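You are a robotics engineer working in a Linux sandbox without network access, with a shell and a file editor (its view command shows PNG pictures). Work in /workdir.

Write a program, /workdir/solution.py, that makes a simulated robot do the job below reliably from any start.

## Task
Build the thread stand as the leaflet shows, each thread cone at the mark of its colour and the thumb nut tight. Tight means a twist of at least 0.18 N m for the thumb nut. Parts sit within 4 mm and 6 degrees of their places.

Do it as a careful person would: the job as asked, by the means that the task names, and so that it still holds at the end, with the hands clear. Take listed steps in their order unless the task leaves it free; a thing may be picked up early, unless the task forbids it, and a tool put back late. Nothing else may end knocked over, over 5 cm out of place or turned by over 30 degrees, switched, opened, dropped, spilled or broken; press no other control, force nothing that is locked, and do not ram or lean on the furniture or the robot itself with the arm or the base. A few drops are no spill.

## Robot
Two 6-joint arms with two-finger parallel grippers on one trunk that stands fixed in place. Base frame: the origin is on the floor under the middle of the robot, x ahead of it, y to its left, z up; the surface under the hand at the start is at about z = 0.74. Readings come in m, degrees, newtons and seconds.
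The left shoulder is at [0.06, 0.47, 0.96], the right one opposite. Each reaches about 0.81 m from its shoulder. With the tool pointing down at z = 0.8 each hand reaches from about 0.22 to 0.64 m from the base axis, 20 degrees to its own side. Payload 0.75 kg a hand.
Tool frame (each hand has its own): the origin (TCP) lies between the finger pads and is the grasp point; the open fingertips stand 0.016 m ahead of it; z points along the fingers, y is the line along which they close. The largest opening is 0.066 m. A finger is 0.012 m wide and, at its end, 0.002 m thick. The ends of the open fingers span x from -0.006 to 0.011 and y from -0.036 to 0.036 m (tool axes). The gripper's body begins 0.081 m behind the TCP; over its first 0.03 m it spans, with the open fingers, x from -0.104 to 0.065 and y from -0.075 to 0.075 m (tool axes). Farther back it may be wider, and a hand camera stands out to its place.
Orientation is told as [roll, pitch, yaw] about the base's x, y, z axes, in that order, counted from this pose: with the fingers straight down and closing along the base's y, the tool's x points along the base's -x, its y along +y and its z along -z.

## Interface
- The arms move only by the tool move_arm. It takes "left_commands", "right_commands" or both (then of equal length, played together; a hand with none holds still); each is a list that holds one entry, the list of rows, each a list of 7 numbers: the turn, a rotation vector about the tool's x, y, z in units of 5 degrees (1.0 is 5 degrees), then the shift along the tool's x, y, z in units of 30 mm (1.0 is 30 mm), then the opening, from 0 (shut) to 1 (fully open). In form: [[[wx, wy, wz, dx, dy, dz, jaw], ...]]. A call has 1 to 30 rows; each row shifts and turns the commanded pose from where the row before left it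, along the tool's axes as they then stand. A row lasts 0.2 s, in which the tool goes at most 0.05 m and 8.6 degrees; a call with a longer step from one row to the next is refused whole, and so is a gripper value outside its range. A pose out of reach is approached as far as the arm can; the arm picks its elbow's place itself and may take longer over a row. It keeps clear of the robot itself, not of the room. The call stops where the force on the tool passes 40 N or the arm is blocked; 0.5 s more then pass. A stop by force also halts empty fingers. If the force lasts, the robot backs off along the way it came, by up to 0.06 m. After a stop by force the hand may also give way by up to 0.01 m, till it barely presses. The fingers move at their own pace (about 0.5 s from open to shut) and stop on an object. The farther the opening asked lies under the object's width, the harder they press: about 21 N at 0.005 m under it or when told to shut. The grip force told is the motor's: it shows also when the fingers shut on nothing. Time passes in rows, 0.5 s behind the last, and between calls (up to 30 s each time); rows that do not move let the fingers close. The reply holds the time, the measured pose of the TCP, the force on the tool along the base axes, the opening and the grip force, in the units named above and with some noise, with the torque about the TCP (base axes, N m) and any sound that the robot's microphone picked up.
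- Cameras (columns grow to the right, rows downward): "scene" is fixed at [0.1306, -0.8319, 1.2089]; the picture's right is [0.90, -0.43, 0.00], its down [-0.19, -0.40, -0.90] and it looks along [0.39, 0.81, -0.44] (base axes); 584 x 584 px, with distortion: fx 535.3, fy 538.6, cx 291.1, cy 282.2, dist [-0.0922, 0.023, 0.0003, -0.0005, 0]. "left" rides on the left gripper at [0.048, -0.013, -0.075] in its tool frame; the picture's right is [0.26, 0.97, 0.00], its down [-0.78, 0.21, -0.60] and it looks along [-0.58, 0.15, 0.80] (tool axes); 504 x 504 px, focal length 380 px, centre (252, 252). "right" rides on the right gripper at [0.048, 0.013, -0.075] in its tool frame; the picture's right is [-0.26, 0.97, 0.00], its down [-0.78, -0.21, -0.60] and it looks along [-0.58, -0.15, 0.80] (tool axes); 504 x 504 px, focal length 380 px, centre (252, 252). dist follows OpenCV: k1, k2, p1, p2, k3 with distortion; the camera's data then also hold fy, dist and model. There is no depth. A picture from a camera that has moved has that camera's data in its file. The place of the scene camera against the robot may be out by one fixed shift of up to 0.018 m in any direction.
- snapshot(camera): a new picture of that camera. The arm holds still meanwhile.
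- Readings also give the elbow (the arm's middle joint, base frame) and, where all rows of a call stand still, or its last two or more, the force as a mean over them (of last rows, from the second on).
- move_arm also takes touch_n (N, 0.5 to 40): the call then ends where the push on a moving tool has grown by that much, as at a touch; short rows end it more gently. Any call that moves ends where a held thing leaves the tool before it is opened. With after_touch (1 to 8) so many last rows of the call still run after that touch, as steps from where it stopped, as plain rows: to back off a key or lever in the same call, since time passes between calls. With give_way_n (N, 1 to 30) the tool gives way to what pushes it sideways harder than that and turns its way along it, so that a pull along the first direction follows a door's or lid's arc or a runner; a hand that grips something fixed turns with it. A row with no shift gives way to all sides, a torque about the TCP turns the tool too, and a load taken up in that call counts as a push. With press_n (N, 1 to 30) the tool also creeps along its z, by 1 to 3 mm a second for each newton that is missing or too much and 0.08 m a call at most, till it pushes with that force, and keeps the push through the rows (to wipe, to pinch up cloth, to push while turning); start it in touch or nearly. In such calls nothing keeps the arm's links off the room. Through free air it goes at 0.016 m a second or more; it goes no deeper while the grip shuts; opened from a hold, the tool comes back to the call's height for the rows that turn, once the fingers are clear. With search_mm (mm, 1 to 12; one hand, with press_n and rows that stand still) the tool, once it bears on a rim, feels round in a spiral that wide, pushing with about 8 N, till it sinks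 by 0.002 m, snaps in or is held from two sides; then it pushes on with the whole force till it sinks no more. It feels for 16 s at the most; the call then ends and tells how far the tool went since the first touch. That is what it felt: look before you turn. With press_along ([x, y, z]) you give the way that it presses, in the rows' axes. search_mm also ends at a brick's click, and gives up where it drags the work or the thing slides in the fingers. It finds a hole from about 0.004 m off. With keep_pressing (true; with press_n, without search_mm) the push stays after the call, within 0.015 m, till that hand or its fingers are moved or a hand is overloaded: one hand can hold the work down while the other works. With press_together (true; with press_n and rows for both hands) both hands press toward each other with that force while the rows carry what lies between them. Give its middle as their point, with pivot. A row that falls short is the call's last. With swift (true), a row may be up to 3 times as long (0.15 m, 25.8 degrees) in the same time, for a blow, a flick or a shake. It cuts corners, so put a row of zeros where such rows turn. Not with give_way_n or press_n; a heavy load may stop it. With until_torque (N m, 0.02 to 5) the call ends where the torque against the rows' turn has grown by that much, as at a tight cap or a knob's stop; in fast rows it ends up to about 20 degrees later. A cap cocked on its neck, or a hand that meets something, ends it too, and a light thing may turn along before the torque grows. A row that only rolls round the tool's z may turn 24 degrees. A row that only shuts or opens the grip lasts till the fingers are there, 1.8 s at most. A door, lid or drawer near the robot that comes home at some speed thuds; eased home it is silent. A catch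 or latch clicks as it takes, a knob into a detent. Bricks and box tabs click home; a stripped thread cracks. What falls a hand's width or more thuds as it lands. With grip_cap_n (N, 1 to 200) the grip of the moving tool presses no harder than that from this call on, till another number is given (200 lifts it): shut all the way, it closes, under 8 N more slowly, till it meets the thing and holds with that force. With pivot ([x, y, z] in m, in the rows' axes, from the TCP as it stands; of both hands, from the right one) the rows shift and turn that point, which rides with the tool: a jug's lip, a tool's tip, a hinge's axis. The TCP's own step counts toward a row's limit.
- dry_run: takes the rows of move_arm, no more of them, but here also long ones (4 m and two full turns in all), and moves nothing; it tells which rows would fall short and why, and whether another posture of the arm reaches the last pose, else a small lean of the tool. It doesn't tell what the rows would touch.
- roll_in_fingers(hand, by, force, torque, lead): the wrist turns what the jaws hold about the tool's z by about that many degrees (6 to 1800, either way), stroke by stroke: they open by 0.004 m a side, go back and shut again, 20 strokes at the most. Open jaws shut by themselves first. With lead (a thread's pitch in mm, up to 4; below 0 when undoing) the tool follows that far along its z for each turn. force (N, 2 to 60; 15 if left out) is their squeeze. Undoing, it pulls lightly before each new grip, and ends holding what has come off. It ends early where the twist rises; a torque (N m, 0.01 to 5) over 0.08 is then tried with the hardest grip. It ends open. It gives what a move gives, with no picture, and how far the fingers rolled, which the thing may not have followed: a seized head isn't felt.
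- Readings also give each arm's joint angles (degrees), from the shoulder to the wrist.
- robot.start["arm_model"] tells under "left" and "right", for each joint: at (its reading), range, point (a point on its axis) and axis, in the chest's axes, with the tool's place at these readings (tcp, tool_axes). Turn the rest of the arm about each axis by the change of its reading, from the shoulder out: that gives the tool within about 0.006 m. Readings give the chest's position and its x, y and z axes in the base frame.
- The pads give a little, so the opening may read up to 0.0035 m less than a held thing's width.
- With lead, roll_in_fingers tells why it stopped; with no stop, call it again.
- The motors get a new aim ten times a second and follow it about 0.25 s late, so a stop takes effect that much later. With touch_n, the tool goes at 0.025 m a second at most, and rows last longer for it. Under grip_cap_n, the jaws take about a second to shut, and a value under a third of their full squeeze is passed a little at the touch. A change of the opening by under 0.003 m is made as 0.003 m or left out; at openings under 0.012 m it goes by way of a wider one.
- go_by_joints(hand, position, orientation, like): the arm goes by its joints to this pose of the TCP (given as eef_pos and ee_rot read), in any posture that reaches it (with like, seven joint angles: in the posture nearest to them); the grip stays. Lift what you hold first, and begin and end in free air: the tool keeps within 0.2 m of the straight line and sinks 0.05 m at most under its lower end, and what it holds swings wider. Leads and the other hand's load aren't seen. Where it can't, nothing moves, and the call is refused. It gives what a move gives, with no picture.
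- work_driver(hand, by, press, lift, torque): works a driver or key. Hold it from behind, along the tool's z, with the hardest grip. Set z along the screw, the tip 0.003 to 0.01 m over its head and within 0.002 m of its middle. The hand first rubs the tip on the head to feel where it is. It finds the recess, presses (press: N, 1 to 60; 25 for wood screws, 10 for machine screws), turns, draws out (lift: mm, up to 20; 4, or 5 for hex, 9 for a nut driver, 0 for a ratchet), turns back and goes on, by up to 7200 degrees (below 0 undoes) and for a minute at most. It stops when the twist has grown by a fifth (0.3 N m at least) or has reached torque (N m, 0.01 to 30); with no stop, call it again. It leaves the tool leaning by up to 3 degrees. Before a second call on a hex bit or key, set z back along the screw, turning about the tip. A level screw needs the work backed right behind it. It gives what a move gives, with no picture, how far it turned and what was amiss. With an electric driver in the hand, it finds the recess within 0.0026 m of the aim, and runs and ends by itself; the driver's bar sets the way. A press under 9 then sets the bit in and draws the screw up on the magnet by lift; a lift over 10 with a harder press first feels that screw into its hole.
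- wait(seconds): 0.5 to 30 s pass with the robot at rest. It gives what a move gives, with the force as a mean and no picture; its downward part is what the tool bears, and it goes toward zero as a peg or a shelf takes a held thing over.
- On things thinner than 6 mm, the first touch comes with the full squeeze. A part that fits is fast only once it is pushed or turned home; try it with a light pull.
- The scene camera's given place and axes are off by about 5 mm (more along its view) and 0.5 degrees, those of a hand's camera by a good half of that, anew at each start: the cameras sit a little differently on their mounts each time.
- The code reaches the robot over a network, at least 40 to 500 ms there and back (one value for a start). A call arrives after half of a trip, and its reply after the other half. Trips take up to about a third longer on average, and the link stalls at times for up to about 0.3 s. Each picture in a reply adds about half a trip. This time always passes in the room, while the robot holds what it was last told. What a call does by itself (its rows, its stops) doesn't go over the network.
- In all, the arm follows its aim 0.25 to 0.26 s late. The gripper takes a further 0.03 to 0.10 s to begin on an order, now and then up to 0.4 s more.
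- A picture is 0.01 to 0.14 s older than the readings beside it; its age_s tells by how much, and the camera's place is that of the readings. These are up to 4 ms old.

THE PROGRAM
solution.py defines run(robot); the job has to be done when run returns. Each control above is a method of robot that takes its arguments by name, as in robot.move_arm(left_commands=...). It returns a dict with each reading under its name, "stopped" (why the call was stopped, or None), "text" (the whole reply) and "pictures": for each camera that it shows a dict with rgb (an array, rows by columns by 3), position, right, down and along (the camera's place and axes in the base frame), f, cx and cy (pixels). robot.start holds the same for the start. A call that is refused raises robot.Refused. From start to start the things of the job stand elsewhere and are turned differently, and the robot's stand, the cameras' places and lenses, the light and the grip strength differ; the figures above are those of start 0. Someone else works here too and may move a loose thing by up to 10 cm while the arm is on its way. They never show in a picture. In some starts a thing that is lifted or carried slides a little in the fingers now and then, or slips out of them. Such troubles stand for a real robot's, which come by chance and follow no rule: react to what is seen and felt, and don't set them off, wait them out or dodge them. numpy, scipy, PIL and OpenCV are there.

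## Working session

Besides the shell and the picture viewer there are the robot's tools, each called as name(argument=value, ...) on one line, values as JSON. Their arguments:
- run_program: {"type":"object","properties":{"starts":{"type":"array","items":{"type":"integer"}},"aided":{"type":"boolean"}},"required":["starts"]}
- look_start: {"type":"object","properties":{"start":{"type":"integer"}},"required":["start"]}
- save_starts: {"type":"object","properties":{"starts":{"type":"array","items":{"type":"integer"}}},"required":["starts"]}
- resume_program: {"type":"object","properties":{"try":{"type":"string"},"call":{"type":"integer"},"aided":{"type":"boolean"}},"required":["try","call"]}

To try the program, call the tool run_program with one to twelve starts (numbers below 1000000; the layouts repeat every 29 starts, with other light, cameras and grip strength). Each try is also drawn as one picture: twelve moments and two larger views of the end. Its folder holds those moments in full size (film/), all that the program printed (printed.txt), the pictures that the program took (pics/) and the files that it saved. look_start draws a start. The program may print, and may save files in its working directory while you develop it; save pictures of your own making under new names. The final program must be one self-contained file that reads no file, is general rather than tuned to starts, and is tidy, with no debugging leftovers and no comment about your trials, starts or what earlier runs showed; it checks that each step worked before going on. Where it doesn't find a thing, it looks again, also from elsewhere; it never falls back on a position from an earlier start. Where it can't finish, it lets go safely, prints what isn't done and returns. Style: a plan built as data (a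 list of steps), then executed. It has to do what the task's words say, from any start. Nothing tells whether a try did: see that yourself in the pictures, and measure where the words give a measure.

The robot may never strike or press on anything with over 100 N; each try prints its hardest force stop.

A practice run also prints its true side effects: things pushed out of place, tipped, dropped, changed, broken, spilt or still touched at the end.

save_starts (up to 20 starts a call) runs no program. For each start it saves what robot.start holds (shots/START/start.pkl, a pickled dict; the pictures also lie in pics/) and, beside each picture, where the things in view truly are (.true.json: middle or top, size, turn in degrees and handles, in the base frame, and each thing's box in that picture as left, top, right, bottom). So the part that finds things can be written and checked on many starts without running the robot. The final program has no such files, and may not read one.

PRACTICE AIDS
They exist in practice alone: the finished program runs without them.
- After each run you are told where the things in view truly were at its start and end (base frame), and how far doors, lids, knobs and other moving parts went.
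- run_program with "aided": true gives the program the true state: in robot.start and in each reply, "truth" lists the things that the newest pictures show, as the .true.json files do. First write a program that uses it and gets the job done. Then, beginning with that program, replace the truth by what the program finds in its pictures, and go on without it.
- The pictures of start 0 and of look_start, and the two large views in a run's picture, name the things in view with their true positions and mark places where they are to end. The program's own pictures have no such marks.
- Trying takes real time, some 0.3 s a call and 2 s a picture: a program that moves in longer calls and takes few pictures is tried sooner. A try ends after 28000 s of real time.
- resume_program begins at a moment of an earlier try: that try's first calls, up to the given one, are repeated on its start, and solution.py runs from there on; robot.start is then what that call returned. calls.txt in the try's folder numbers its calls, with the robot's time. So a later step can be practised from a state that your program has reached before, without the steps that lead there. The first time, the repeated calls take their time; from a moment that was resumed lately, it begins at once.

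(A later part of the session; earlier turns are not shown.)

```bash
cd /workdir; cat src/70_grasp.py src/80_work.py src/85_drag.py
```

```text
# ------------------------------------------------------------------ choosing grips

TILTS = np.array([0, 10, 20, 28, 35, 42, 50, 60, 70]) * DEG
HOVER = 0.05
Grip = namedtuple('Grip', 'cost tool')


def alike(kind, pose):
    """All poses in which a part looks as it does in this one."""
    turns = kind.turns or 24
    return [pose @ frame(R=rot_z(2 * np.pi * k / turns)) for k in range(turns)]


def opening_for(kind):
    return min(kind.width * MM + 0.014, FULL_OPENING)


def tool_on(kind, pose, tilt, side):
    """The tool as it grips a part, with the fingertips just clear of the table."""
    pad = PAD * [kind.name != 'thumb nut', 1, 1]
    tool = pose @ tool_pose(UP * kind.grip * MM, side, tilt) @ frame(-pad)
    lowest = carry(tool, np.concatenate(finger_hulls(kind.width * MM)))[:, 2].min()
    return raised(tool, max(0, TABLE + 1.5 * MM - lowest))


class Planner:
    """Chooses arms, grips and places to put things down."""

    def __init__(self, world):
        self.world = world

    def easiest(self, hand, tools, lift, balls, skip):
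        """Of some tool poses, the one that the arm works at best, from there up to `lift` above it."""
        options, best = [], Grip(np.inf, None)
        for tool in tools:
            path = [reachable(hand, tool)]
            path += [reachable(hand, raised(tool, lift))] if path[0] is not None else []
            if path[-1] is not None:
                stretch = max(norm(wrist_of(hand, raised(tool, h))) for h in (0, lift))
                cost = (np.arccos(np.clip(-tool[2, 2], -1, 1)) / (30 * DEG) + abs(path[0][3]) / (50 * DEG)
                        + abs(path[0][5]) / (150 * DEG) + ramp(stretch, 0.56, REACH) + ramp(stretch, 0.3, 0.2))
                options.append((cost, tool, path))
        for cost, tool, path in sorted(options, key=lambda option: option[0]):
            if cost >= best.cost:
                break
            room = self.world.room(hand, path, balls, skip).min()
            cost += 3 * ramp(room, 9 * MM, 2 * MM) * (tool[2, 3] > TABLE + 0.03 or room < 4 * MM)
            if room > 2 * MM and cost < best.cost:
                best = Grip(cost, tool)
        return best

    def grips(self, thing, pose, lift=HOVER, only=None):
        """The best tool pose for each way (hand, tilt, side) to hold a part that has this pose."""
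        kind, grips = thing.kind, {}
        balls = body_balls(opening_for(kind))
        sides = np.arange(4 if kind.turns == 1 else 1) * np.pi / 2
        for way in only or product(SIDE, TILTS, sides):
            hand, tilt, side = way
            if norm(pose[:3, 3] - shoulder(hand)) < 0.9:
                tools = [tool_on(kind, turned, tilt, side) for turned in alike(kind, pose)]
                grip = self.easiest(hand, tools, lift, balls, [thing])
                if grip.tool is not None:
                    grips[way] = grip
        return grips

    @staticmethod
    def match(here, there):
        """The way to hold a part that suits two places best, and its cost."""
        return min(((here[way].cost + there[way].cost, way) for way in here if way in there),
                   default=(np.inf, None))

    def spots(self, thing, keep_out=()):
        """Free places for a part on the table."""
        world, kind = self.world, thing.kind
        others = world.solids_of(other for other in world.things if other is not thing) + list(keep_out)
        others += world.walls(0.03)
        balls, spots = kind.shape.balls(0), []
        for p in cells(*(np.arange(a + 0.04, b - 0.03, 0.03) for a, b in zip(*world.table)), TABLE):
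            for yaw in np.arange(8 if kind.turns == 1 else 1) * np.pi / 4:
                placed = carry_balls(frame(p, rot_z(yaw)), balls)
                if norm(p - thing.place) > 0.05 and world.on_table(placed, 0.02).all():
                    room = clearance(placed, others).min()
                    if room > 0.02:
                        spots.append((frame(p, rot_z(yaw)), room))
        return spots

    def stopover(self, thing, here, there, keep_out=()):
        """A place to put a part down, and how to hold it, such that it can best be taken on from there."""
        spots, best = self.spots(thing, keep_out), (np.inf, None, None)
        for first, second in product({way[0] for way in here}, {way[0] for way in there} or SIDE):
            def bother(spot):
                far = max(norm((spot[0][:3, 3] - shoulder(hand))[:2]) for hand in (first, second))
                move = gap(thing.pose, spot[0])
                return (max(far, 0.45) - 2 * min(spot[1], 0.05) + 0.2 * norm(move[:3])
                        + 0.02 * norm(move[3:]) * (thing.kind.turns == 1))

            ways = {way for way in here if way[0] == first} | {way for way in there if way[0] == second}
            for pose, room in sorted(spots, key=bother)[:40 if thing.kind.turns == 1 else 10]:
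                between = self.grips(thing, pose, only=ways)
                cost, way = self.match(here, between)
                cost += min(self.match(between, there)[0], 20 + 20 * norm(pose[:3, 3] - shoulder(second)))
                cost += 2 * ramp(room, 0.05, 0.02)
                if cost < best[0]:
                    best = cost, pose, way
        if best[1] is None:
            raise Trouble(f'no place to put the {thing.kind.name} down')
        return best[1:]

    def release_pose(self, arm, pose, lift):
        """The tool pose at which the held part has this pose, or one like it."""
        kind = arm.held.kind
        tools = [turned @ inv(arm.in_hand) for turned in alike(kind, pose)]
        tool = self.easiest(arm.hand, tools, lift, body_balls(opening_for(kind)), [arm.held]).tool
        if tool is None:
            raise Trouble(f'the {kind.name} cannot be brought to its place as it is held')
        return tool


# ------------------------------------------------------------------ handling parts

class Seat(namedtuple('Seat', 'x y z entry mate')):
    """A part's place in the base's frame (mm), the height at which its foot meets its mate, and that mate."""

    @property
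    def pose(self):
        return frame(np.array(self[:3]) * MM)

    @property
    def depth(self):
        return (self.entry - self.z) * MM


def seat_for(name, boss=0):
    mast = {'lower mast': (12, SOCKET_TOP, None), 'upper mast': (107, 147, 'lower mast'),
            'guide arm': (204, 240, 'upper mast'), 'thumb nut': (226, 240, 'guide arm')}
    spool = {'pin': (12, BOSS_TOP), 'plate': (BOSS_TOP, 112)}
    return Seat(*SOCKET, *mast[name]) if name in mast else Seat(*BOSSES[boss], *spool.get(name, (40.8, 112)), None)


class Handler:
    """Picks parts up and puts them down."""

    def __init__(self, robot):
        self.robot, self.calibration, self.world = robot, Calibration(), World()
        self.arms = {hand: Arm(robot, hand, self.calibration) for hand in SIDE}
        self.watch, self.planner = Watch(self.world, self.arms, self.calibration), Planner(self.world)

    @property
    def base(self):
        return self.world.one('base')

    def pick(self, thing, way, tool):
        """Grips a part in the given way and lifts it."""
        world, watch, kind, arm = self.world, self.watch, thing.kind, self.arms[way[0]]
        watch.use(arm)
        arm.jaw = 1.0
        world.go(arm, raised(tool, HOVER))
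        if not watch.fit(arm.look(), thing.host or thing, 10 * MM):
            (thing.host or thing).lost = True
            raise Trouble(f'the {kind.name} is not at its place')
        tool = min((tool_on(kind, turned, *way[1:]) for turned in alike(kind, thing.pose)),
                   key=lambda option: norm(gap(option, tool)[3:]))
        arm.jaw = opening_for(kind) / FULL_OPENING
        arm.settle(raised(tool, 0.6 * HOVER), PAD, 2 * MM, 5 * MM, 2 * DEG)
        arm.line(raised(tool, 3 * MM))
        arm.settle(tool, PAD, 1.2 * MM, 1.0 * MM, 1.2 * DEG, 5)
        arm.in_hand = inv(arm.pose) @ thing.pose
        arm.in_hand[1, 3] -= carry(arm.in_hand, UP * kind.grip * MM)[1]
        arm.grip(0)
        if not arm.grips(kind):
            arm.grip(opening_for(kind))
            arm.line(raised(tool, HOVER))
            raise Trouble(f'the fingers missed the {kind.name}')
        arm.held, thing.held, thing.host = thing, True, None
        arm.line(raised(arm.pose, HOVER), 6 * MM, free=False)
        return arm

    def let_go(self, arm, lift):
        thing = arm.held
        thing.pose, thing.held, arm.held = arm.pose @ arm.in_hand, False, None
        arm.grip(opening_for(thing.kind))
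        arm.line(raised(arm.pose, lift), 8 * MM)
        arm.grip(FULL_OPENING)

    def put_down(self, arm, pose):
        thing = arm.held
        self.world.go(arm, raised(self.planner.release_pose(arm, pose, HOVER), 0.6 * HOVER))
        self.watch.fit_held(arm.look(), arm)
        tool = self.planner.release_pose(arm, pose, HOVER)
        arm.settle(raised(tool, 6 * MM), arm.in_hand[:3, 3], 3 * MM, 2 * MM, 1.2 * DEG)
        arm.line(raised(tool, -1.5 * MM), 2 * MM, free=False)
        self.let_go(arm, HOVER)
        if not self.watch.fit(arm.look(), thing):
            thing.lost = True
            raise Trouble(f'the {thing.kind.name} is not where it was put')

    def fetch(self, name, pose, lift, level=False):
        """Picks up a part such that it can be brought to a pose, if need be by way of a stopover."""
        planner, things = self.planner, [thing for thing in self.world.all(name) if not thing.seat]
        for arm in self.arms.values():
            if arm.held in things:
                return arm
        for _ in range(4):
            there = {way: grip for way, grip in planner.grips(things[0], pose, lift).items() if not (level and way[1])}
            options = [(thing, planner.grips(thing, thing.pose)) for thing in things]
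            thing, here = min(options, key=lambda option: (planner.match(option[1], there)[0], -len(option[1])))
            cost, way = planner.match(here, there)
            if way and (cost < 8 or not thing.kind.stands):
                return self.pick(thing, way, here[way].tool)
            if not (here and there and thing.kind.stands):
                break
            spot, way = planner.stopover(thing, here, there)
            self.put_down(self.pick(thing, way, here[way].tool), spot)
        raise Trouble(f'the {name} cannot be reached')

    def recover(self):
        """After trouble: finds out what the hands still hold, and looks for what has gone astray."""
        for arm in self.arms.values():
            if arm.held:
                arm.grip(0)
                if not arm.grips(arm.held.kind):
                    thing, arm.held = arm.held, None
                    thing.pose, thing.held, thing.lost = levelled(arm.pose @ arm.in_hand), False, True
        for thing in self.world.things:
            if thing.lost:
                self.watch.search(thing)


class Hauler(Handler):
    """Slides the base, with both hands, to within the reach of both arms."""

    NUT_REACH, FRICTION = 0.53, 20.0

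    def legs(self):
        """The ways, toward the robot and then sideways, to where the right hand stands upright over the socket."""
        start = levelled(self.base.pose)
        x = max(self.world.table[0][0] + 0.076, 0.29)
        ahead = x + SOCKET[0] * MM - shoulder('right')[0]
        y = min(shoulder('right')[1] + np.sqrt(self.NUT_REACH ** 2 - ahead ** 2), 0.0)
        corners = [start, frame([x, start[1, 3], TABLE]), frame([x, y, TABLE])]
        if abs(start[0, 3] - x) < 0.012 and abs(yaw_of(start)) < 8 * DEG:
            corners = corners[::2]
        return [[nudged(a, gap(a, b) * t) for t in np.linspace(0, 1, int(norm(gap(a, b)[:3]) / 0.008) + 2)]
                for a, b in zip(corners, corners[1:]) if norm(gap(a, b)[:3]) > 0.012]

    def grips_on_base(self, way):
        """For each hand, its pose on an outer boss in the base's frame, closing along the way if it can."""
        world, grips = self.world, {}
        skip = [thing for thing in world.things if thing.kind.width and not thing.host] + [self.base]
        heading, balls = unit(gap(way[0], way[-1])[:3]), body_balls(0.04)
        for hand, boss in zip(SIDE, BOSSES[::3]):
            options = []
            for tilt, side in product(TILTS, np.arange(-90, 91, 15) * DEG):
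                tool = tool_pose(np.array([*boss, 24]) * MM, side, tilt) @ frame(-PAD)
                placed = carry_balls(tool, balls)
                apart = (placed[:, 1] * SIDE[hand] - placed[:, 3]).min() > 0.02
                if apart and clearance(placed, self.base.kind.shape.solids).min() > -1.5 * MM:
                    cost = max(self.planner.easiest(hand, [pose @ tool], HOVER, balls, skip).cost
                               for pose in way[::8] + way[-1:])
                    options.append((cost + 12 * (tool[:3, 0] @ heading / np.cos(tilt)) ** 2, tilt, side, tool))
            cost, _, _, grips[hand] = min(options)
            if cost == np.inf:
                raise Trouble(f'the {hand} hand cannot reach the base')
        return grips

    def in_the_way(self, legs, grips):
        """The loose parts that the base or the hands would meet."""
        swept = [self.base.kind.shape.solids_at(pose)[0] for way in legs for pose in way[1:]]
        hands = np.concatenate([arm_balls(hand, joints_for(hand, pose @ tool), body_balls(0.045))
                                for way, tools in zip(legs, grips) for hand, tool in tools.items()
                                for pose in way[::2] + way[-1:]])
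        return [thing for thing in self.world.things if thing.kind.width and not thing.host and (
            clearance(carry_balls(thing.pose, thing.kind.shape.balls(0)), swept).min() < 0.015
            or clearance(hands, self.world.solids_of([thing])).min() < 0.012)]

    def clear_way(self, legs, grips):
        """Sets aside what is in the base's way, where it will be easy to take later."""
        planner = self.planner
        keep_out = [Solid(pose, np.array([0.075, 0.175, 0.1]), False)
                    for way in legs for pose in way[::2] + way[-1:]]
        for _ in range(12):
            things = self.in_the_way(legs, grips)
            if not things:
                return
            options = [(thing, planner.grips(thing, thing.pose)) for thing in things]
            thing, here = min(options, key=lambda item: min((grip.cost for grip in item[1].values()), default=np.inf))
            seat = seat_for(thing.kind.name, 1 if thing.place[1] > 0 else 2)
            there = planner.grips(thing, legs[-1][-1] @ seat.pose, seat.depth + 0.025)
            spot, how = planner.stopover(thing, here, there, keep_out)
            self.put_down(self.pick(thing, how, here[how].tool), spot)
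        raise Trouble('the way of the base is not clear')

    def take_boss(self, arm, grip):
        arm.jaw = 1.0
        self.world.go(arm, raised(self.base.pose @ grip, HOVER))
        if not self.watch.fit(arm.look(), self.base):
            raise Trouble('the base was not at its place')
        tool = self.base.pose @ grip
        arm.jaw = 0.04 / FULL_OPENING
        arm.settle(raised(tool, 0.6 * HOVER), PAD, 2 * MM, 5 * MM, 2 * DEG)
        arm.line(raised(tool, 3 * MM))
        arm.settle(tool, PAD, 1.5 * MM, 1.5 * MM, 1.5 * DEG, 4)
        arm.grip(0)
        if abs(arm.width - 0.0225) > 4 * MM:
            raise Trouble('the fingers missed the base')

    def move_both(self, aims):
        rows = {hand + '_commands': [arm.rows(aims[hand], 2)[0]] for hand, arm in self.arms.items()}
        reply = self.robot.move_arm(**rows)
        for hand, arm in self.arms.items():
            arm.note(reply, aims[hand][-1])
        if reply['stopped']:
            raise Trouble(f"the arms were stopped: {reply['stopped']}")

    def drag(self, way):
        """Slides the base with both hands. The soft arms pull ahead by what friction holds back."""
        holds = {hand: inv(way[0]) @ arm.pose for hand, arm in self.arms.items()}
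        pulls, extras = ({hand: np.zeros(6) for hand in SIDE} for _ in range(2))
        for k in list(range(1, len(way), 3)) + [len(way) - 1] * 2:
            poses, aims = (way[k:k + 3] + way[-1:] * 3)[:3], {}
            for hand, arm in self.arms.items():
                heading = unit((poses[-1] @ holds[hand] - way[k - 1] @ holds[hand])[:3, 3])
                pull = np.r_[self.FRICTION / 2 * heading, 0, 0, 0] + extras[hand]
                aims[hand] = arm.aims([joints_for(hand, pose @ holds[hand]) for pose in poses],
                                      np.linspace(pulls[hand], pull, 4)[1:])
                pulls[hand] = pull
            self.move_both(aims)
            for hand, arm in self.arms.items():
                J = jacobian(hand, arm.q)[:2]
                lag = (poses[-1] @ holds[hand] - arm.pose)[:2, 3]
                extras[hand][:2] = np.clip(extras[hand][:2] + 0.4 * np.linalg.solve(J / STIFFNESS @ J.T, lag), -10, 10)
            left, right = (carry(arm.pose, PAD) for arm in self.arms.values())
            row = frame([*(left + right)[:2] / 2, TABLE], rot_z(np.arctan2(*(left - right)[:2] * [-1, 1])))
            self.world.shift(self.base, row @ frame([-BOSSES[0][0] * MM, 0, 0]))
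        self.move_both({hand: arm.aims([arm.q] * 4, np.linspace(pulls[hand], 0, 5)[1:])
                        for hand, arm in self.arms.items()})

    def release(self):
        low = [arm for arm in self.arms.values() if arm.pose[2, 3] < TABLE + 0.07]
        for arm in low:
            arm.grip(0.04)
        for arm in low:
            arm.line(raised(arm.pose, HOVER))
            arm.grip(FULL_OPENING)

    def bring_base(self):
        for _ in range(5):
            legs = self.legs()
            if not legs:
                break
            grips = [self.grips_on_base(way) for way in legs]
            self.clear_way(legs, grips)
            for arm in self.arms.values():
                self.world.go_home(arm)
            try:
                for hand, arm in self.arms.items():
                    self.take_boss(arm, grips[0][hand])
                self.drag((self.legs() or legs)[0])
            finally:
                self.release()
            self.watch.fit(self.arms['right'].look(), self.base)
        for arm in self.arms.values():
            self.watch.calibrate(arm, 3)
```

```bash
cd /workdir; cat src/87_fit.py src/90_plan.py; echo ------; cat rec.py; echo -----; cat full.py; echo ----; cat mk.py; cat ev.sh fn.sh; cat t21.py
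```

```text
class Fitter(Hauler):
    """Fits parts to the stand."""

    HOPS = [(0, 0), (0, 0), (1.5, 0), (-1.5, 0), (0, 1.5), (0, -1.5), (2, 2), (-2, -2), (2, -2), (-2, 2)]
    PUSH, TIGHT, NUT_CAUGHT = 7.0, 0.18, 7 * MM

    def aim_at(self, arm, seat):
        """Measures the held part and the stand; gives the pose that the part is to end in."""
        view = arm.look()
        self.watch.fit_held(view, arm)
        self.watch.fit(view, self.base, 4 * MM)
        pose = self.base.pose @ seat.pose
        if seat.mate:
            mate = self.world.one(seat.mate)
            lean = carry(mate.pose, UP * (seat.entry - mate.seat.z) * MM)
            pose = frame([*lean[:2], pose[2, 3]], rot_z(yaw_of(mate.pose)))
        return self.planner.release_pose(arm, pose, seat.depth + 0.01) @ arm.in_hand

    def height_over(self, arm, pose):
        return (arm.pose @ arm.in_hand)[2, 3] - pose[2, 3]

    def wiggle(self, arm, pose):
        """Pushes the held part down while its foot circles and it twists a little."""
        here = raised(pose, self.height_over(arm, pose) - MM)
        twist = (3 if arm.held.kind.turns else 10) * DEG
        poses = [nudged(here, np.r_[r * np.cos(a), r * np.sin(a), 0, 0, 0, r / (1.5 * MM) * twist * np.sin(1.5 * a)])
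                 @ inv(arm.in_hand) for a, r in zip(np.arange(16) * np.pi / 3, np.r_[0, 0, [1.5 * MM] * 12, 0, 0])]
        arm.push(poses, self.PUSH * np.r_[0.4, 0.7, [1] * 13, 0.5])

    def sink(self, arm, pose, start, end):
        """Lowers the held part from one height over its end pose to another, unless it is blocked."""
        for height in np.linspace(start, end, int((start - end) / 0.014) + 2)[1:]:
            arm.line(raised(pose, height) @ inv(arm.in_hand), 3 * MM, free=False)
            for _ in range(2):
                if self.height_over(arm, pose) > height + 3 * MM:
                    self.wiggle(arm, pose)
            if self.height_over(arm, pose) > height + 3 * MM:
                return False
        return True

    def insert(self, arm, seat, end=0.0):
        """Brings the held part into or onto its mate, down to `end` above its seat."""
        clear = seat.depth + 0.015
        tool = self.planner.release_pose(arm, self.base.pose @ seat.pose, clear)
        self.world.go(arm, raised(tool, clear))
        for hop in self.HOPS:
            pose = nudged(self.aim_at(arm, seat), np.r_[np.array(hop) * MM, 0, 0, 0, 0])
            try:
                arm.settle(raised(pose, seat.depth + 4 * MM) @ inv(arm.in_hand), arm.in_hand[:3, 3], tries=7)
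                if self.sink(arm, pose, seat.depth + 4 * MM, end):
                    return pose
            except Trouble:
                arm.line(raised(arm.pose, max(0, clear - self.height_over(arm, pose))), 4 * MM, free=False)
                raise
            arm.line(raised(pose, clear) @ inv(arm.in_hand), 4 * MM, free=False)
        raise Trouble(f'the {arm.held.kind.name} does not go in')

    def sits(self, arm, thing, seat):
        """Whether a part is seen to sit at its place."""
        watch, world = self.watch, self.world
        for steep in (None, 50 * DEG, 30 * DEG):
            thing.pose, thing.host = self.base.pose @ seat.pose, self.base
            top = carry(thing.pose, UP * thing.kind.top)
            for view in watch.look_at(arm, top, 0.16, steep, [thing]) if steep else [arm.look()]:
                watch.fit(view, self.base, 4 * MM)
                if watch.fit_alone(view, thing, spread(0.4, 3, 0.8, 1.5)):
                    off = gap(self.base.pose @ seat.pose, thing.pose)
                    if norm(off[:2]) < 4 * MM and abs(off[2]) < 3.2 * MM:
                        return True
        return False

    def mount(self, name, boss=0):
        if name == 'cone':
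            name = self.world.marks[boss] + ' cone'
        seat = seat_for(name, boss)
        arm = self.fetch(name, self.base.pose @ seat.pose, seat.depth + 0.02)
        thing, tool = arm.held, self.insert(arm, seat) @ inv(arm.in_hand)
        arm.push([tool] * 9, self.PUSH * np.array([0.2, 0.4, 0.6, 0.8, 1, 1, 0.6, 0.3, 0]))
        self.let_go(arm, max(HOVER, seat.depth + 0.015))
        if not self.sits(arm, thing, seat):
            thing.host, thing.lost = None, True
            raise Trouble(f'the {name} does not sit at its place')
        thing.seat = seat

    def start_nut(self, nut, seat):
        """Sets the nut on the end of its stud, and keeps the hand there."""
        arm = self.fetch(nut.kind.name, self.base.pose @ seat.pose, seat.depth + 0.02, level=True)
        pose = self.insert(arm, seat, self.NUT_CAUGHT)
        self.wiggle(arm, pose)
        nut.pose, nut.held, nut.host, arm.held = raised(pose, self.height_over(arm, pose)), False, self.base, None
        return arm

    def return_to_nut(self, nut):
        way, grip = min(self.planner.grips(nut, nut.pose, 0.025, product(SIDE, [0.0], [0.0])).items(),
                        key=lambda item: item[1].cost)
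        arm = self.arms[way[0]]
        self.watch.look_from(arm, raised(grip.tool, 0.025))
        arm.settle(raised(grip.tool, 0.02), PAD * UP, 2 * MM, 3 * MM, 1.5 * DEG)
        arm.line(raised(grip.tool, 4 * MM), 4 * MM)
        return arm

    def regrip_nut(self, arm, nut):
        """Opens, swings the wrist back, measures the nut and grips it again."""
        arm.grip(opening_for(nut.kind))
        arm.roll(-150 * DEG - arm.aim[5])
        if not self.watch.fit_alone(arm.look(), nut, spread(1.5, 2, 0.5, 0.1)):
            raise Trouble('the thumb nut is not on its stud')
        tool = frame(carry(nut.pose, UP * (nut.kind.grip * MM + PAD[2] + MM)),
                     rot_z(yaw_of(arm.pose @ frame(R=FINGERS_DOWN))) @ FINGERS_DOWN)
        arm.settle(tool, PAD * UP, 1.0 * MM, 1.0 * MM, 1.2 * DEG, 4)
        arm.in_hand = inv(arm.pose) @ nut.pose
        arm.grip(0)
        if not arm.grips(nut.kind):
            raise Trouble('the fingers missed the thumb nut')

    def tighten(self, arm, running):
        """Turns on in small steps until the twist is ample or the fingers slip; gives the twist."""
        twists = [0.0, 0.0]
        arm.follow([arm.q], free=False)
        while len(twists) < 14 and sorted(twists)[-2] < 1.6 * self.TIGHT:
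            twists.append((arm.roll(7 * DEG) or 0) - running)
        arm.roll(arm.motors[5] - arm.aim[5])
        return sorted(twists)[-2]

    def screw_on(self, name):
        """Runs the nut down stroke by stroke, and tightens it."""
        seat, nut = seat_for(name), self.world.one(name)
        arm = self.return_to_nut(nut) if nut.host else self.start_nut(nut, seat)
        running, twist = [], 0.0
        try:
            for _ in range(24):
                self.regrip_nut(arm, nut)
                height = nut.place[2] - (self.base.pose @ seat.pose)[2, 3]
                if height > self.NUT_CAUGHT - 1.5 * MM:
                    arm.push([arm.pose] * 2, [2, 4])
                torque = arm.roll(230 * DEG, until_torque=0.2)
                nut.pose = raised(nut.pose, -0.6 * MM)
                if torque is not None and height > 2 * MM:
                    running.append(torque)
                if height < (4.5 * MM if torque is None else 0.5 * MM):
                    twist = self.tighten(arm, np.median(running or [0.12]))
                    if twist > 1.15 * self.TIGHT:
                        break
        finally:
            arm.grip(opening_for(nut.kind))
            arm.line(raised(arm.pose, 0.025), 5 * MM, free=False)
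            arm.grip(FULL_OPENING)
        if twist < self.TIGHT or not self.sits(arm, nut, seat):
            raise Trouble('the thumb nut is not tight')
        nut.seat = seat
        print(f'The thumb nut took a twist of about {twist:.2f} N m.')


# ------------------------------------------------------------------ the job

class Worker(Fitter):
    def look_around(self):
        for arm in self.arms.values():
            arm.go_by_joints(arm.home)
        for arm in self.arms.values():
            self.watch.calibrate(arm, 6)
        self.watch.survey()

    def stand_clear(self):
        for arm in self.arms.values():
            self.world.go_home(arm)


Step = namedtuple('Step', 'words action arguments')

PLAN = [
    Step('find the parts', Worker.look_around, ()),
    Step('slide the base within reach', Worker.bring_base, ()),
    *[Step(f'pin {boss + 1}', Worker.mount, ('pin', boss)) for boss in (0, 1, 2, 3)],
    *[Step(f'plate {boss + 1}', Worker.mount, ('plate', boss)) for boss in (0, 1, 2, 3)],
    *[Step(f'holder {boss + 1}', Worker.mount, ('holder', boss)) for boss in (3, 2, 1, 0)],
    *[Step(f'cone {boss + 1}', Worker.mount, ('cone', boss)) for boss in (3, 2, 1, 0)],
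    Step('lower mast', Worker.mount, ('lower mast',)),
    Step('upper mast', Worker.mount, ('upper mast',)),
    Step('guide arm', Worker.mount, ('guide arm',)),
    Step('thumb nut', Worker.screw_on, ('thumb nut',)),
    Step('hands clear', Worker.stand_clear, ()),
]
TRIES = 6


def carry_out(worker, step):
    for _ in range(TRIES):
        try:
            worker.recover()
            step.action(worker, *step.arguments)
            return True
        except (Trouble, worker.robot.Refused) as trouble:
            print(f'{step.words}: {trouble}')
    return False
------

import pickle,time,traceback,base64,zlib
np.set_printoptions(precision=1,suppress=True,linewidth=200)
import resource; VF=open('views.pkl','wb'); VIEWS=[]; TAG=['']; LOGF=open('dev.txt','w'); NC=[0]; T0=time.time()
def log(*a): print('[%d]'%NC[0],*a,file=LOGF,flush=True)
U6=np.array([MM]*3+[DEG]*3)
_look=Arm.look
def _rec(self):
    v=_look(self); w=WK[0].world
    pickle.dump(dict(tag=TAG[0],hand=self.hand,f=v.focal,pose=v.pose,doubt=v.doubt,width=self.width,mount=self.calibration.mount(self.hand),tool=self.pose,motors=self.motors,
      held=self.held and self.held.kind.name,in_hand=self.in_hand,things=things_of(w),call=NC[0],table=w.table),VF); VF.flush(); v.n=len(VIEWS); VIEWS.append(0); return v
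Arm.look=_rec
WK=[None]
def things_of(w): return [(t.kind.name,t.pose,w.things.index(t.host) if t.host else -1,t.held,t.seat and tuple(t.seat),t.lost) for t in w.things]
def dump(**k): pickle.dump(dict(cal=WK[0].calibration.__dict__,**k),open('end.pkl','wb'))
class Counting:
    def __init__(s,r): s.r=r; s.start=r.start; s.Refused=r.Refused; s.last=r.start
    def __getattr__(s,n):
        def f(**k):
            NC[0]+=1; o=getattr(s.r,n)(**k)
            if 'left_eef_pos' in o: s.last=o
            if o.get('truth'): check_truth(o['truth'])
            if o.get('stopped'): log('STOPPED',n,o['stopped'])
            if 'out of reach' in o.get('text',''): log('CLIPPED',[l for l in o['text'].split('\n') if 'reach' in l])
            for l in o.get('text','').split('\n'):
                if 'sound' in l.lower() or 'heard' in l.lower(): log('SOUND',l[:200])
            return o
        return f
def save_state(name,extra=None):
    k=WK[0]; w=k.world
    S=dict(cal=k.calibration.__dict__,things=things_of(w),table=w.table,known=w.known,marks=w.marks,call=NC[0],extra=extra,
      arms={h:(a.aim,a.bias,a.jaw,w.things.index(a.held) if a.held else -1,a.in_hand,a.motors,a.width) for h,a in k.arms.items()})
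    pickle.dump(S,open('state_%s.pkl'%name,'wb')); log('state',name,'t=%.0f real=%.0f cpu=%.0f mb=%.0f'%(k.robot.last['t'],time.time()-T0,time.process_time(),resource.getrusage(resource.RUSAGE_SELF).ru_maxrss/1e3))
def load_state(k,S):
    w=k.world; k.calibration.__dict__.update(S['cal']); w.table,w.known=S['table'],S['known']; NC[0]=S['call']
    w.things[:]=[Thing(KINDS[r[0]],r[1],None,r[4] and Seat(*r[4]) if len(r)>4 else None,r[3],len(r)>4 and r[5]) for r in S['things']]; w.marks=S.get('marks',COLOURS)
    for t,r in zip(w.things,S['things']):
        t.host=w.things[r[2]] if r[2]>=0 else None
        if len(r)==4 and t.host is w.things[0]: t.seat=seat_for(t.kind.name,int(np.argmin([abs(b[1]*MM-carry(inv(w.things[0].pose),t.place)[1]) for b in BOSSES])))
    for h,a in k.arms.items():
        a.aim,a.bias,a.jaw,i,a.in_hand,a.motors,a.width=S['arms'][h]; a.held=w.things[i] if i>=0 else None
    return S['extra']
def trace(cls,name,f):
    old=getattr(cls,name)
    def new(self,*a,**k):
        pre=f(self,None,True,*a,**k)
        try: r=old(self,*a,**k)
        except Trouble as e: log('  trouble in',name,':',e); raise
        f(self,r,(pre,),*a,**k); return r
    setattr(cls,name,new)
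FITS=[]
_fi=Fit.__init__
def _fit(self,*a,**k): _fi(self,*a,**k); FITS[:]=[self]
Fit.__init__=_fit
def t_fit(s,r,p,view,thing,*a):
    if p is True: return thing.pose
    log('  fit',thing.kind.name,'v%d'%view.n,r,'sup %.2f n %d'%(FITS[0].support,FITS[0].count),gap(p[0],FITS[0].pose)/U6)
def t_held(s,r,p,view,arm):
    if p is True: return arm.in_hand
    log('  held v%d'%view.n,r,'sup %.2f n %d'%(FITS[0].support,FITS[0].count),gap(p[0],FITS[0].pose)/U6,'sd',np.sqrt(np.diag(FITS[0].cov))/U6)
def t_pick(s,r,p,thing,way,tool):
    if p is True: TAG[0]='pick '+thing.kind.name; log('pick',thing.kind.name,way[0],'tilt %d side %d'%(round(way[1]/DEG),way[2]/DEG),thing.place/MM,'q',joints_for(way[0],tool)/DEG)
    else: log('  width %.1f'%(r.width/MM),'in hand',r.in_hand[:3,3]/MM)
def t_settle(s,r,p,goal,*a,**k):
    if p is True: return NC[0]
    log('  settle',NC[0]-p[0],'calls miss %.1f'%(r/MM),gap(s.pose,goal)/U6)
def t_line(s,r,p,goal,*a,**k):
    if p is not True: log('  line short',gap(s.pose,goal)/U6,'F',np.array(s.reply[s.hand+'_force']))
def t_alone(s,r,p,view,thing,*a):
    if p is True: return thing.pose
    log('  alone',thing.kind.name,'v%d'%view.n,r,'sup %.2f n %d'%(FITS[0].support,FITS[0].count),gap(p[0],FITS[0].pose)/U6)
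def t_wig(s,r,p,arm,pose):
    if p is True: return s.height_over(arm,pose)
    log('  wiggle %.1f -> %.1f'%(p[0]/MM,s.height_over(arm,pose)/MM))
def t_ins(s,r,p,arm,*a):
    if p is not True: log('  inserted at %.1f'%(s.height_over(arm,r)/MM))
def t_roll(s,r,p,a,**k):
    if p is not True and a>0: log('  roll %d'%(a/DEG),r and round(r,2))
def t_put(s,r,p,arm,pose):
    if p is True: log('  put down at',pose[:3,3]/MM)
def t_search(s,r,p,thing):
    if p is True: TAG[0]='search '+thing.kind.name; log('search',thing.kind.name,thing.place/MM)
    else: log('  found at',thing.place/MM,thing.pose[:3,2])
for c,n,f in ((Watch,'fit',t_fit),(Watch,'fit_held',t_held),(Watch,'fit_alone',t_alone),(Watch,'search',t_search),(Handler,'pick',t_pick),(Handler,'put_down',t_put),(Arm,'settle',t_settle),(Arm,'line',t_line),(Arm,'roll',t_roll),(Fitter,'wiggle',t_wig),(Fitter,'insert',t_ins)): trace(c,n,f)
_print=print
def print(*a,**k):
    if k: _print(*a,**k)
    else: log('PRINT',*a)
def begin(robot):
    k=WK[0]=Worker(Counting(robot))
    SS=[pickle.loads(zlib.decompress(base64.b64decode(x))) for x in STATE]
    return k,(load_state(k,min(SS,key=lambda S:sum(norm(S['arms'][h][5]-a.motors) for h,a in k.arms.items()))) if SS else None)
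def t_both(s,r,p,aims):
    if p is not True: log('  both',*[np.r_[a.pose[:3,3]/MM,a.width/MM,a.reply[h+'_force']] for h,a in s.arms.items()])
trace(Hauler,'move_both',t_both)
def t_follow(s,r,p,path,*a,**k):
    if p is True: return s.q
    if len(path)==1 and DEEP: log('     step asked',(path[0]-p[0])/DEG*10,'got',(s.q-p[0])/DEG*10,'bias',s.bias/DEG*10)
DEEP=False
trace(Arm,'follow',t_follow)

def t_clear(s,r,p,*a):
    if p is True: return NC[0]
    if NC[0]>p[0]: save_state('cleared')
trace(Hauler,'clear_way',t_clear)

NAMES={'thread stand base':'base','spool pin':'pin','spool plate':'plate','cone holder':'holder','thread guide':'guide arm','pin block':'rack'}
SAID={}; STEP=['']
def check_truth(truth):
    k=WK[0]; w=k.world
    if not w.known: return
    for t in truth:
        n=NAMES.get(t['name'],t['name'].replace('thread ',''))
        if n=='leaflet' or not w.all(n): continue
        c=np.array(t['centre']); D=KINDS[n].shape.data[:,:3]; mid=(D.min(0)+D.max(0))/2
        if n=='pin': mid=UP*.05
        if 'cone' in n or n=='base': mid=UP*D[:,2].max()/2
        if n=='base' and 'slide' in STEP[0]: continue
        P={x:x.pose for x in w.all(n)}
        for a in k.arms.values():
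            if a.held in P: P[a.held]=a.calibration.tool(a.hand,joints_for(a.hand,read_pose(k.robot.last,a.hand)))@a.in_hand
        x=min(P,key=lambda x:norm(carry(P[x],mid)-c)); d=c-carry(P[x],mid)
        if n=='rack': d[2]=0
        if (norm(d)>(.012 if x.held else .013) or (t['tilt']>8 and not x.held)) and norm(SAID.get(x,np.zeros(3))-d)>.008:
            SAID[x]=d; log('TRUTH',n,'held' if x.held else '',c/MM,'off',d/MM,'tilt',t['tilt'],'yaw',t['yaw'])
-----
def run(robot):
    k,done=begin(robot)
    try:
        for i,step in list(enumerate(PLAN))[done or 0:STOP]:
            log('STEP',i,step.words); TAG[0]=STEP[0]=step.words
            if not carry_out(k,step): log('FAILED',step.words); save_state('failed',i); break
            save_state('s%d'%(i+1),i+1)
        else: log('ALL DONE', 'grip %.1f'%GRIP[0])
    except Exception: log(traceback.format_exc())
    dump()
GRIP=[0]
def t_grip(s,r,p,w):
    if p is not True and w==0: GRIP[0]=s.reply[s.hand+'_grasp_force']
trace(Arm,'grip',t_grip)
STOP=99
TRIES=3
----
# python mk.py script.py [run state]...  -> solution.py
import sys,glob,base64,zlib,pickle
src=''.join(open(f).read() for f in sorted(glob.glob('/workdir/src/*.py')))
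st=[]
for r,n in zip(sys.argv[2::2],sys.argv[3::2]):
    f=glob.glob(f'/workdir/runs/{r}*/state_{n}.pkl')[0]; b=open(f,'rb').read(); st.append(base64.b64encode(zlib.compress(b)).decode()); print(f,'call',pickle.loads(b)['call'])
open('/workdir/solution.py','w').write(src+'\nSTATE=%r\n'%st+open('/workdir/rec.py').read()+open(sys.argv[1]).read())
compile(open('/workdir/solution.py').read(),'s','exec')
#!/bin/bash
# ev.sh run : the notable events of each start
for d in $(ls -dv runs/$1*); do echo "== $d $(grep ' state ' $d/dev.txt | tail -1)"; awk '/ STEP /{st=$0; sub(/^\[[0-9]+\] STEP [0-9]+ /,"",st)} /PRINT|TRUTH|STOPPED|CLIPPED|SOUND|FAILED|DONE|Error|search|found at/{ if ($0 !~ /torque grew|trouble in/) print $0}' $d/dev.txt | sed 's/  */ /g; s/\[ /[/g; s/move_arm stopped in //; s/; the commanded.*//' | cut -c1-${2:-130} | head -${3:-14}; done
seg () 
{ 
    awk -v a=$2 -v b=$3 '{n=substr($1,2)+0} n>=a&&n<=b' runs/$1/dev.txt | sed 's/ sd \[.*//; s/  */ /g; s/\[ /[/g; s/move_arm stopped in //; s/; the commanded.*//' | grep -v "${4:-xxxx}" | cut -c1-${5:-125}
}
from dev import *
class R: start=pickle.load(open('shots/0/start.pkl','rb'))
def worker(run,name):
    S=pickle.load(open(glob.glob(f'runs/{run}*/state_{name}.pkl')[0],'rb')); k=Worker(R); w=k.world
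    k.calibration.__dict__.update(S['cal']); w.table,w.known=S['table'],S['known']
    w.things[:]=[Thing(KINDS[r[0]],r[1],None,r[4] and Seat(*r[4]) if len(r)>4 else None,r[3]) for r in S['things']]; w.marks=S.get('marks',COLOURS)
    for t,r in zip(w.things,S['things']): t.host=w.things[r[2]] if r[2]>=0 else None
    for h,a in k.arms.items(): a.aim,a.bias,a.jaw,i,a.in_hand,a.motors,a.width=S['arms'][h]; a.held=w.things[i] if i>=0 else None
    return k
if __name__=='__main__':
  for run in ('014_start0','014_start20'):
    k=worker(run,'survey'); t0=time.time(); H=k; legs=H.legs(); G=[H.grips_on_base(w) for w in legs]
    for way,g in zip(legs,G): print(len(way),way[0][:2,3],way[-1][:2,3],{h:np.degrees([np.arccos(-T[2,2]),np.arctan2(-T[1,0],-T[0,0])]) for h,T in g.items()},time.time()-t0)
    def pick(thing,how,tool): print(' park',thing.kind.name,thing.place,how[0],np.degrees(how[1:])); return thing
    def put(thing,spot): print('   to',spot[:2,3],yaw_of(spot)/DEG,time.time()-t0); thing.pose=spot
    k.pick,k.put_down=pick,put; H.clear_way(legs,G)
```

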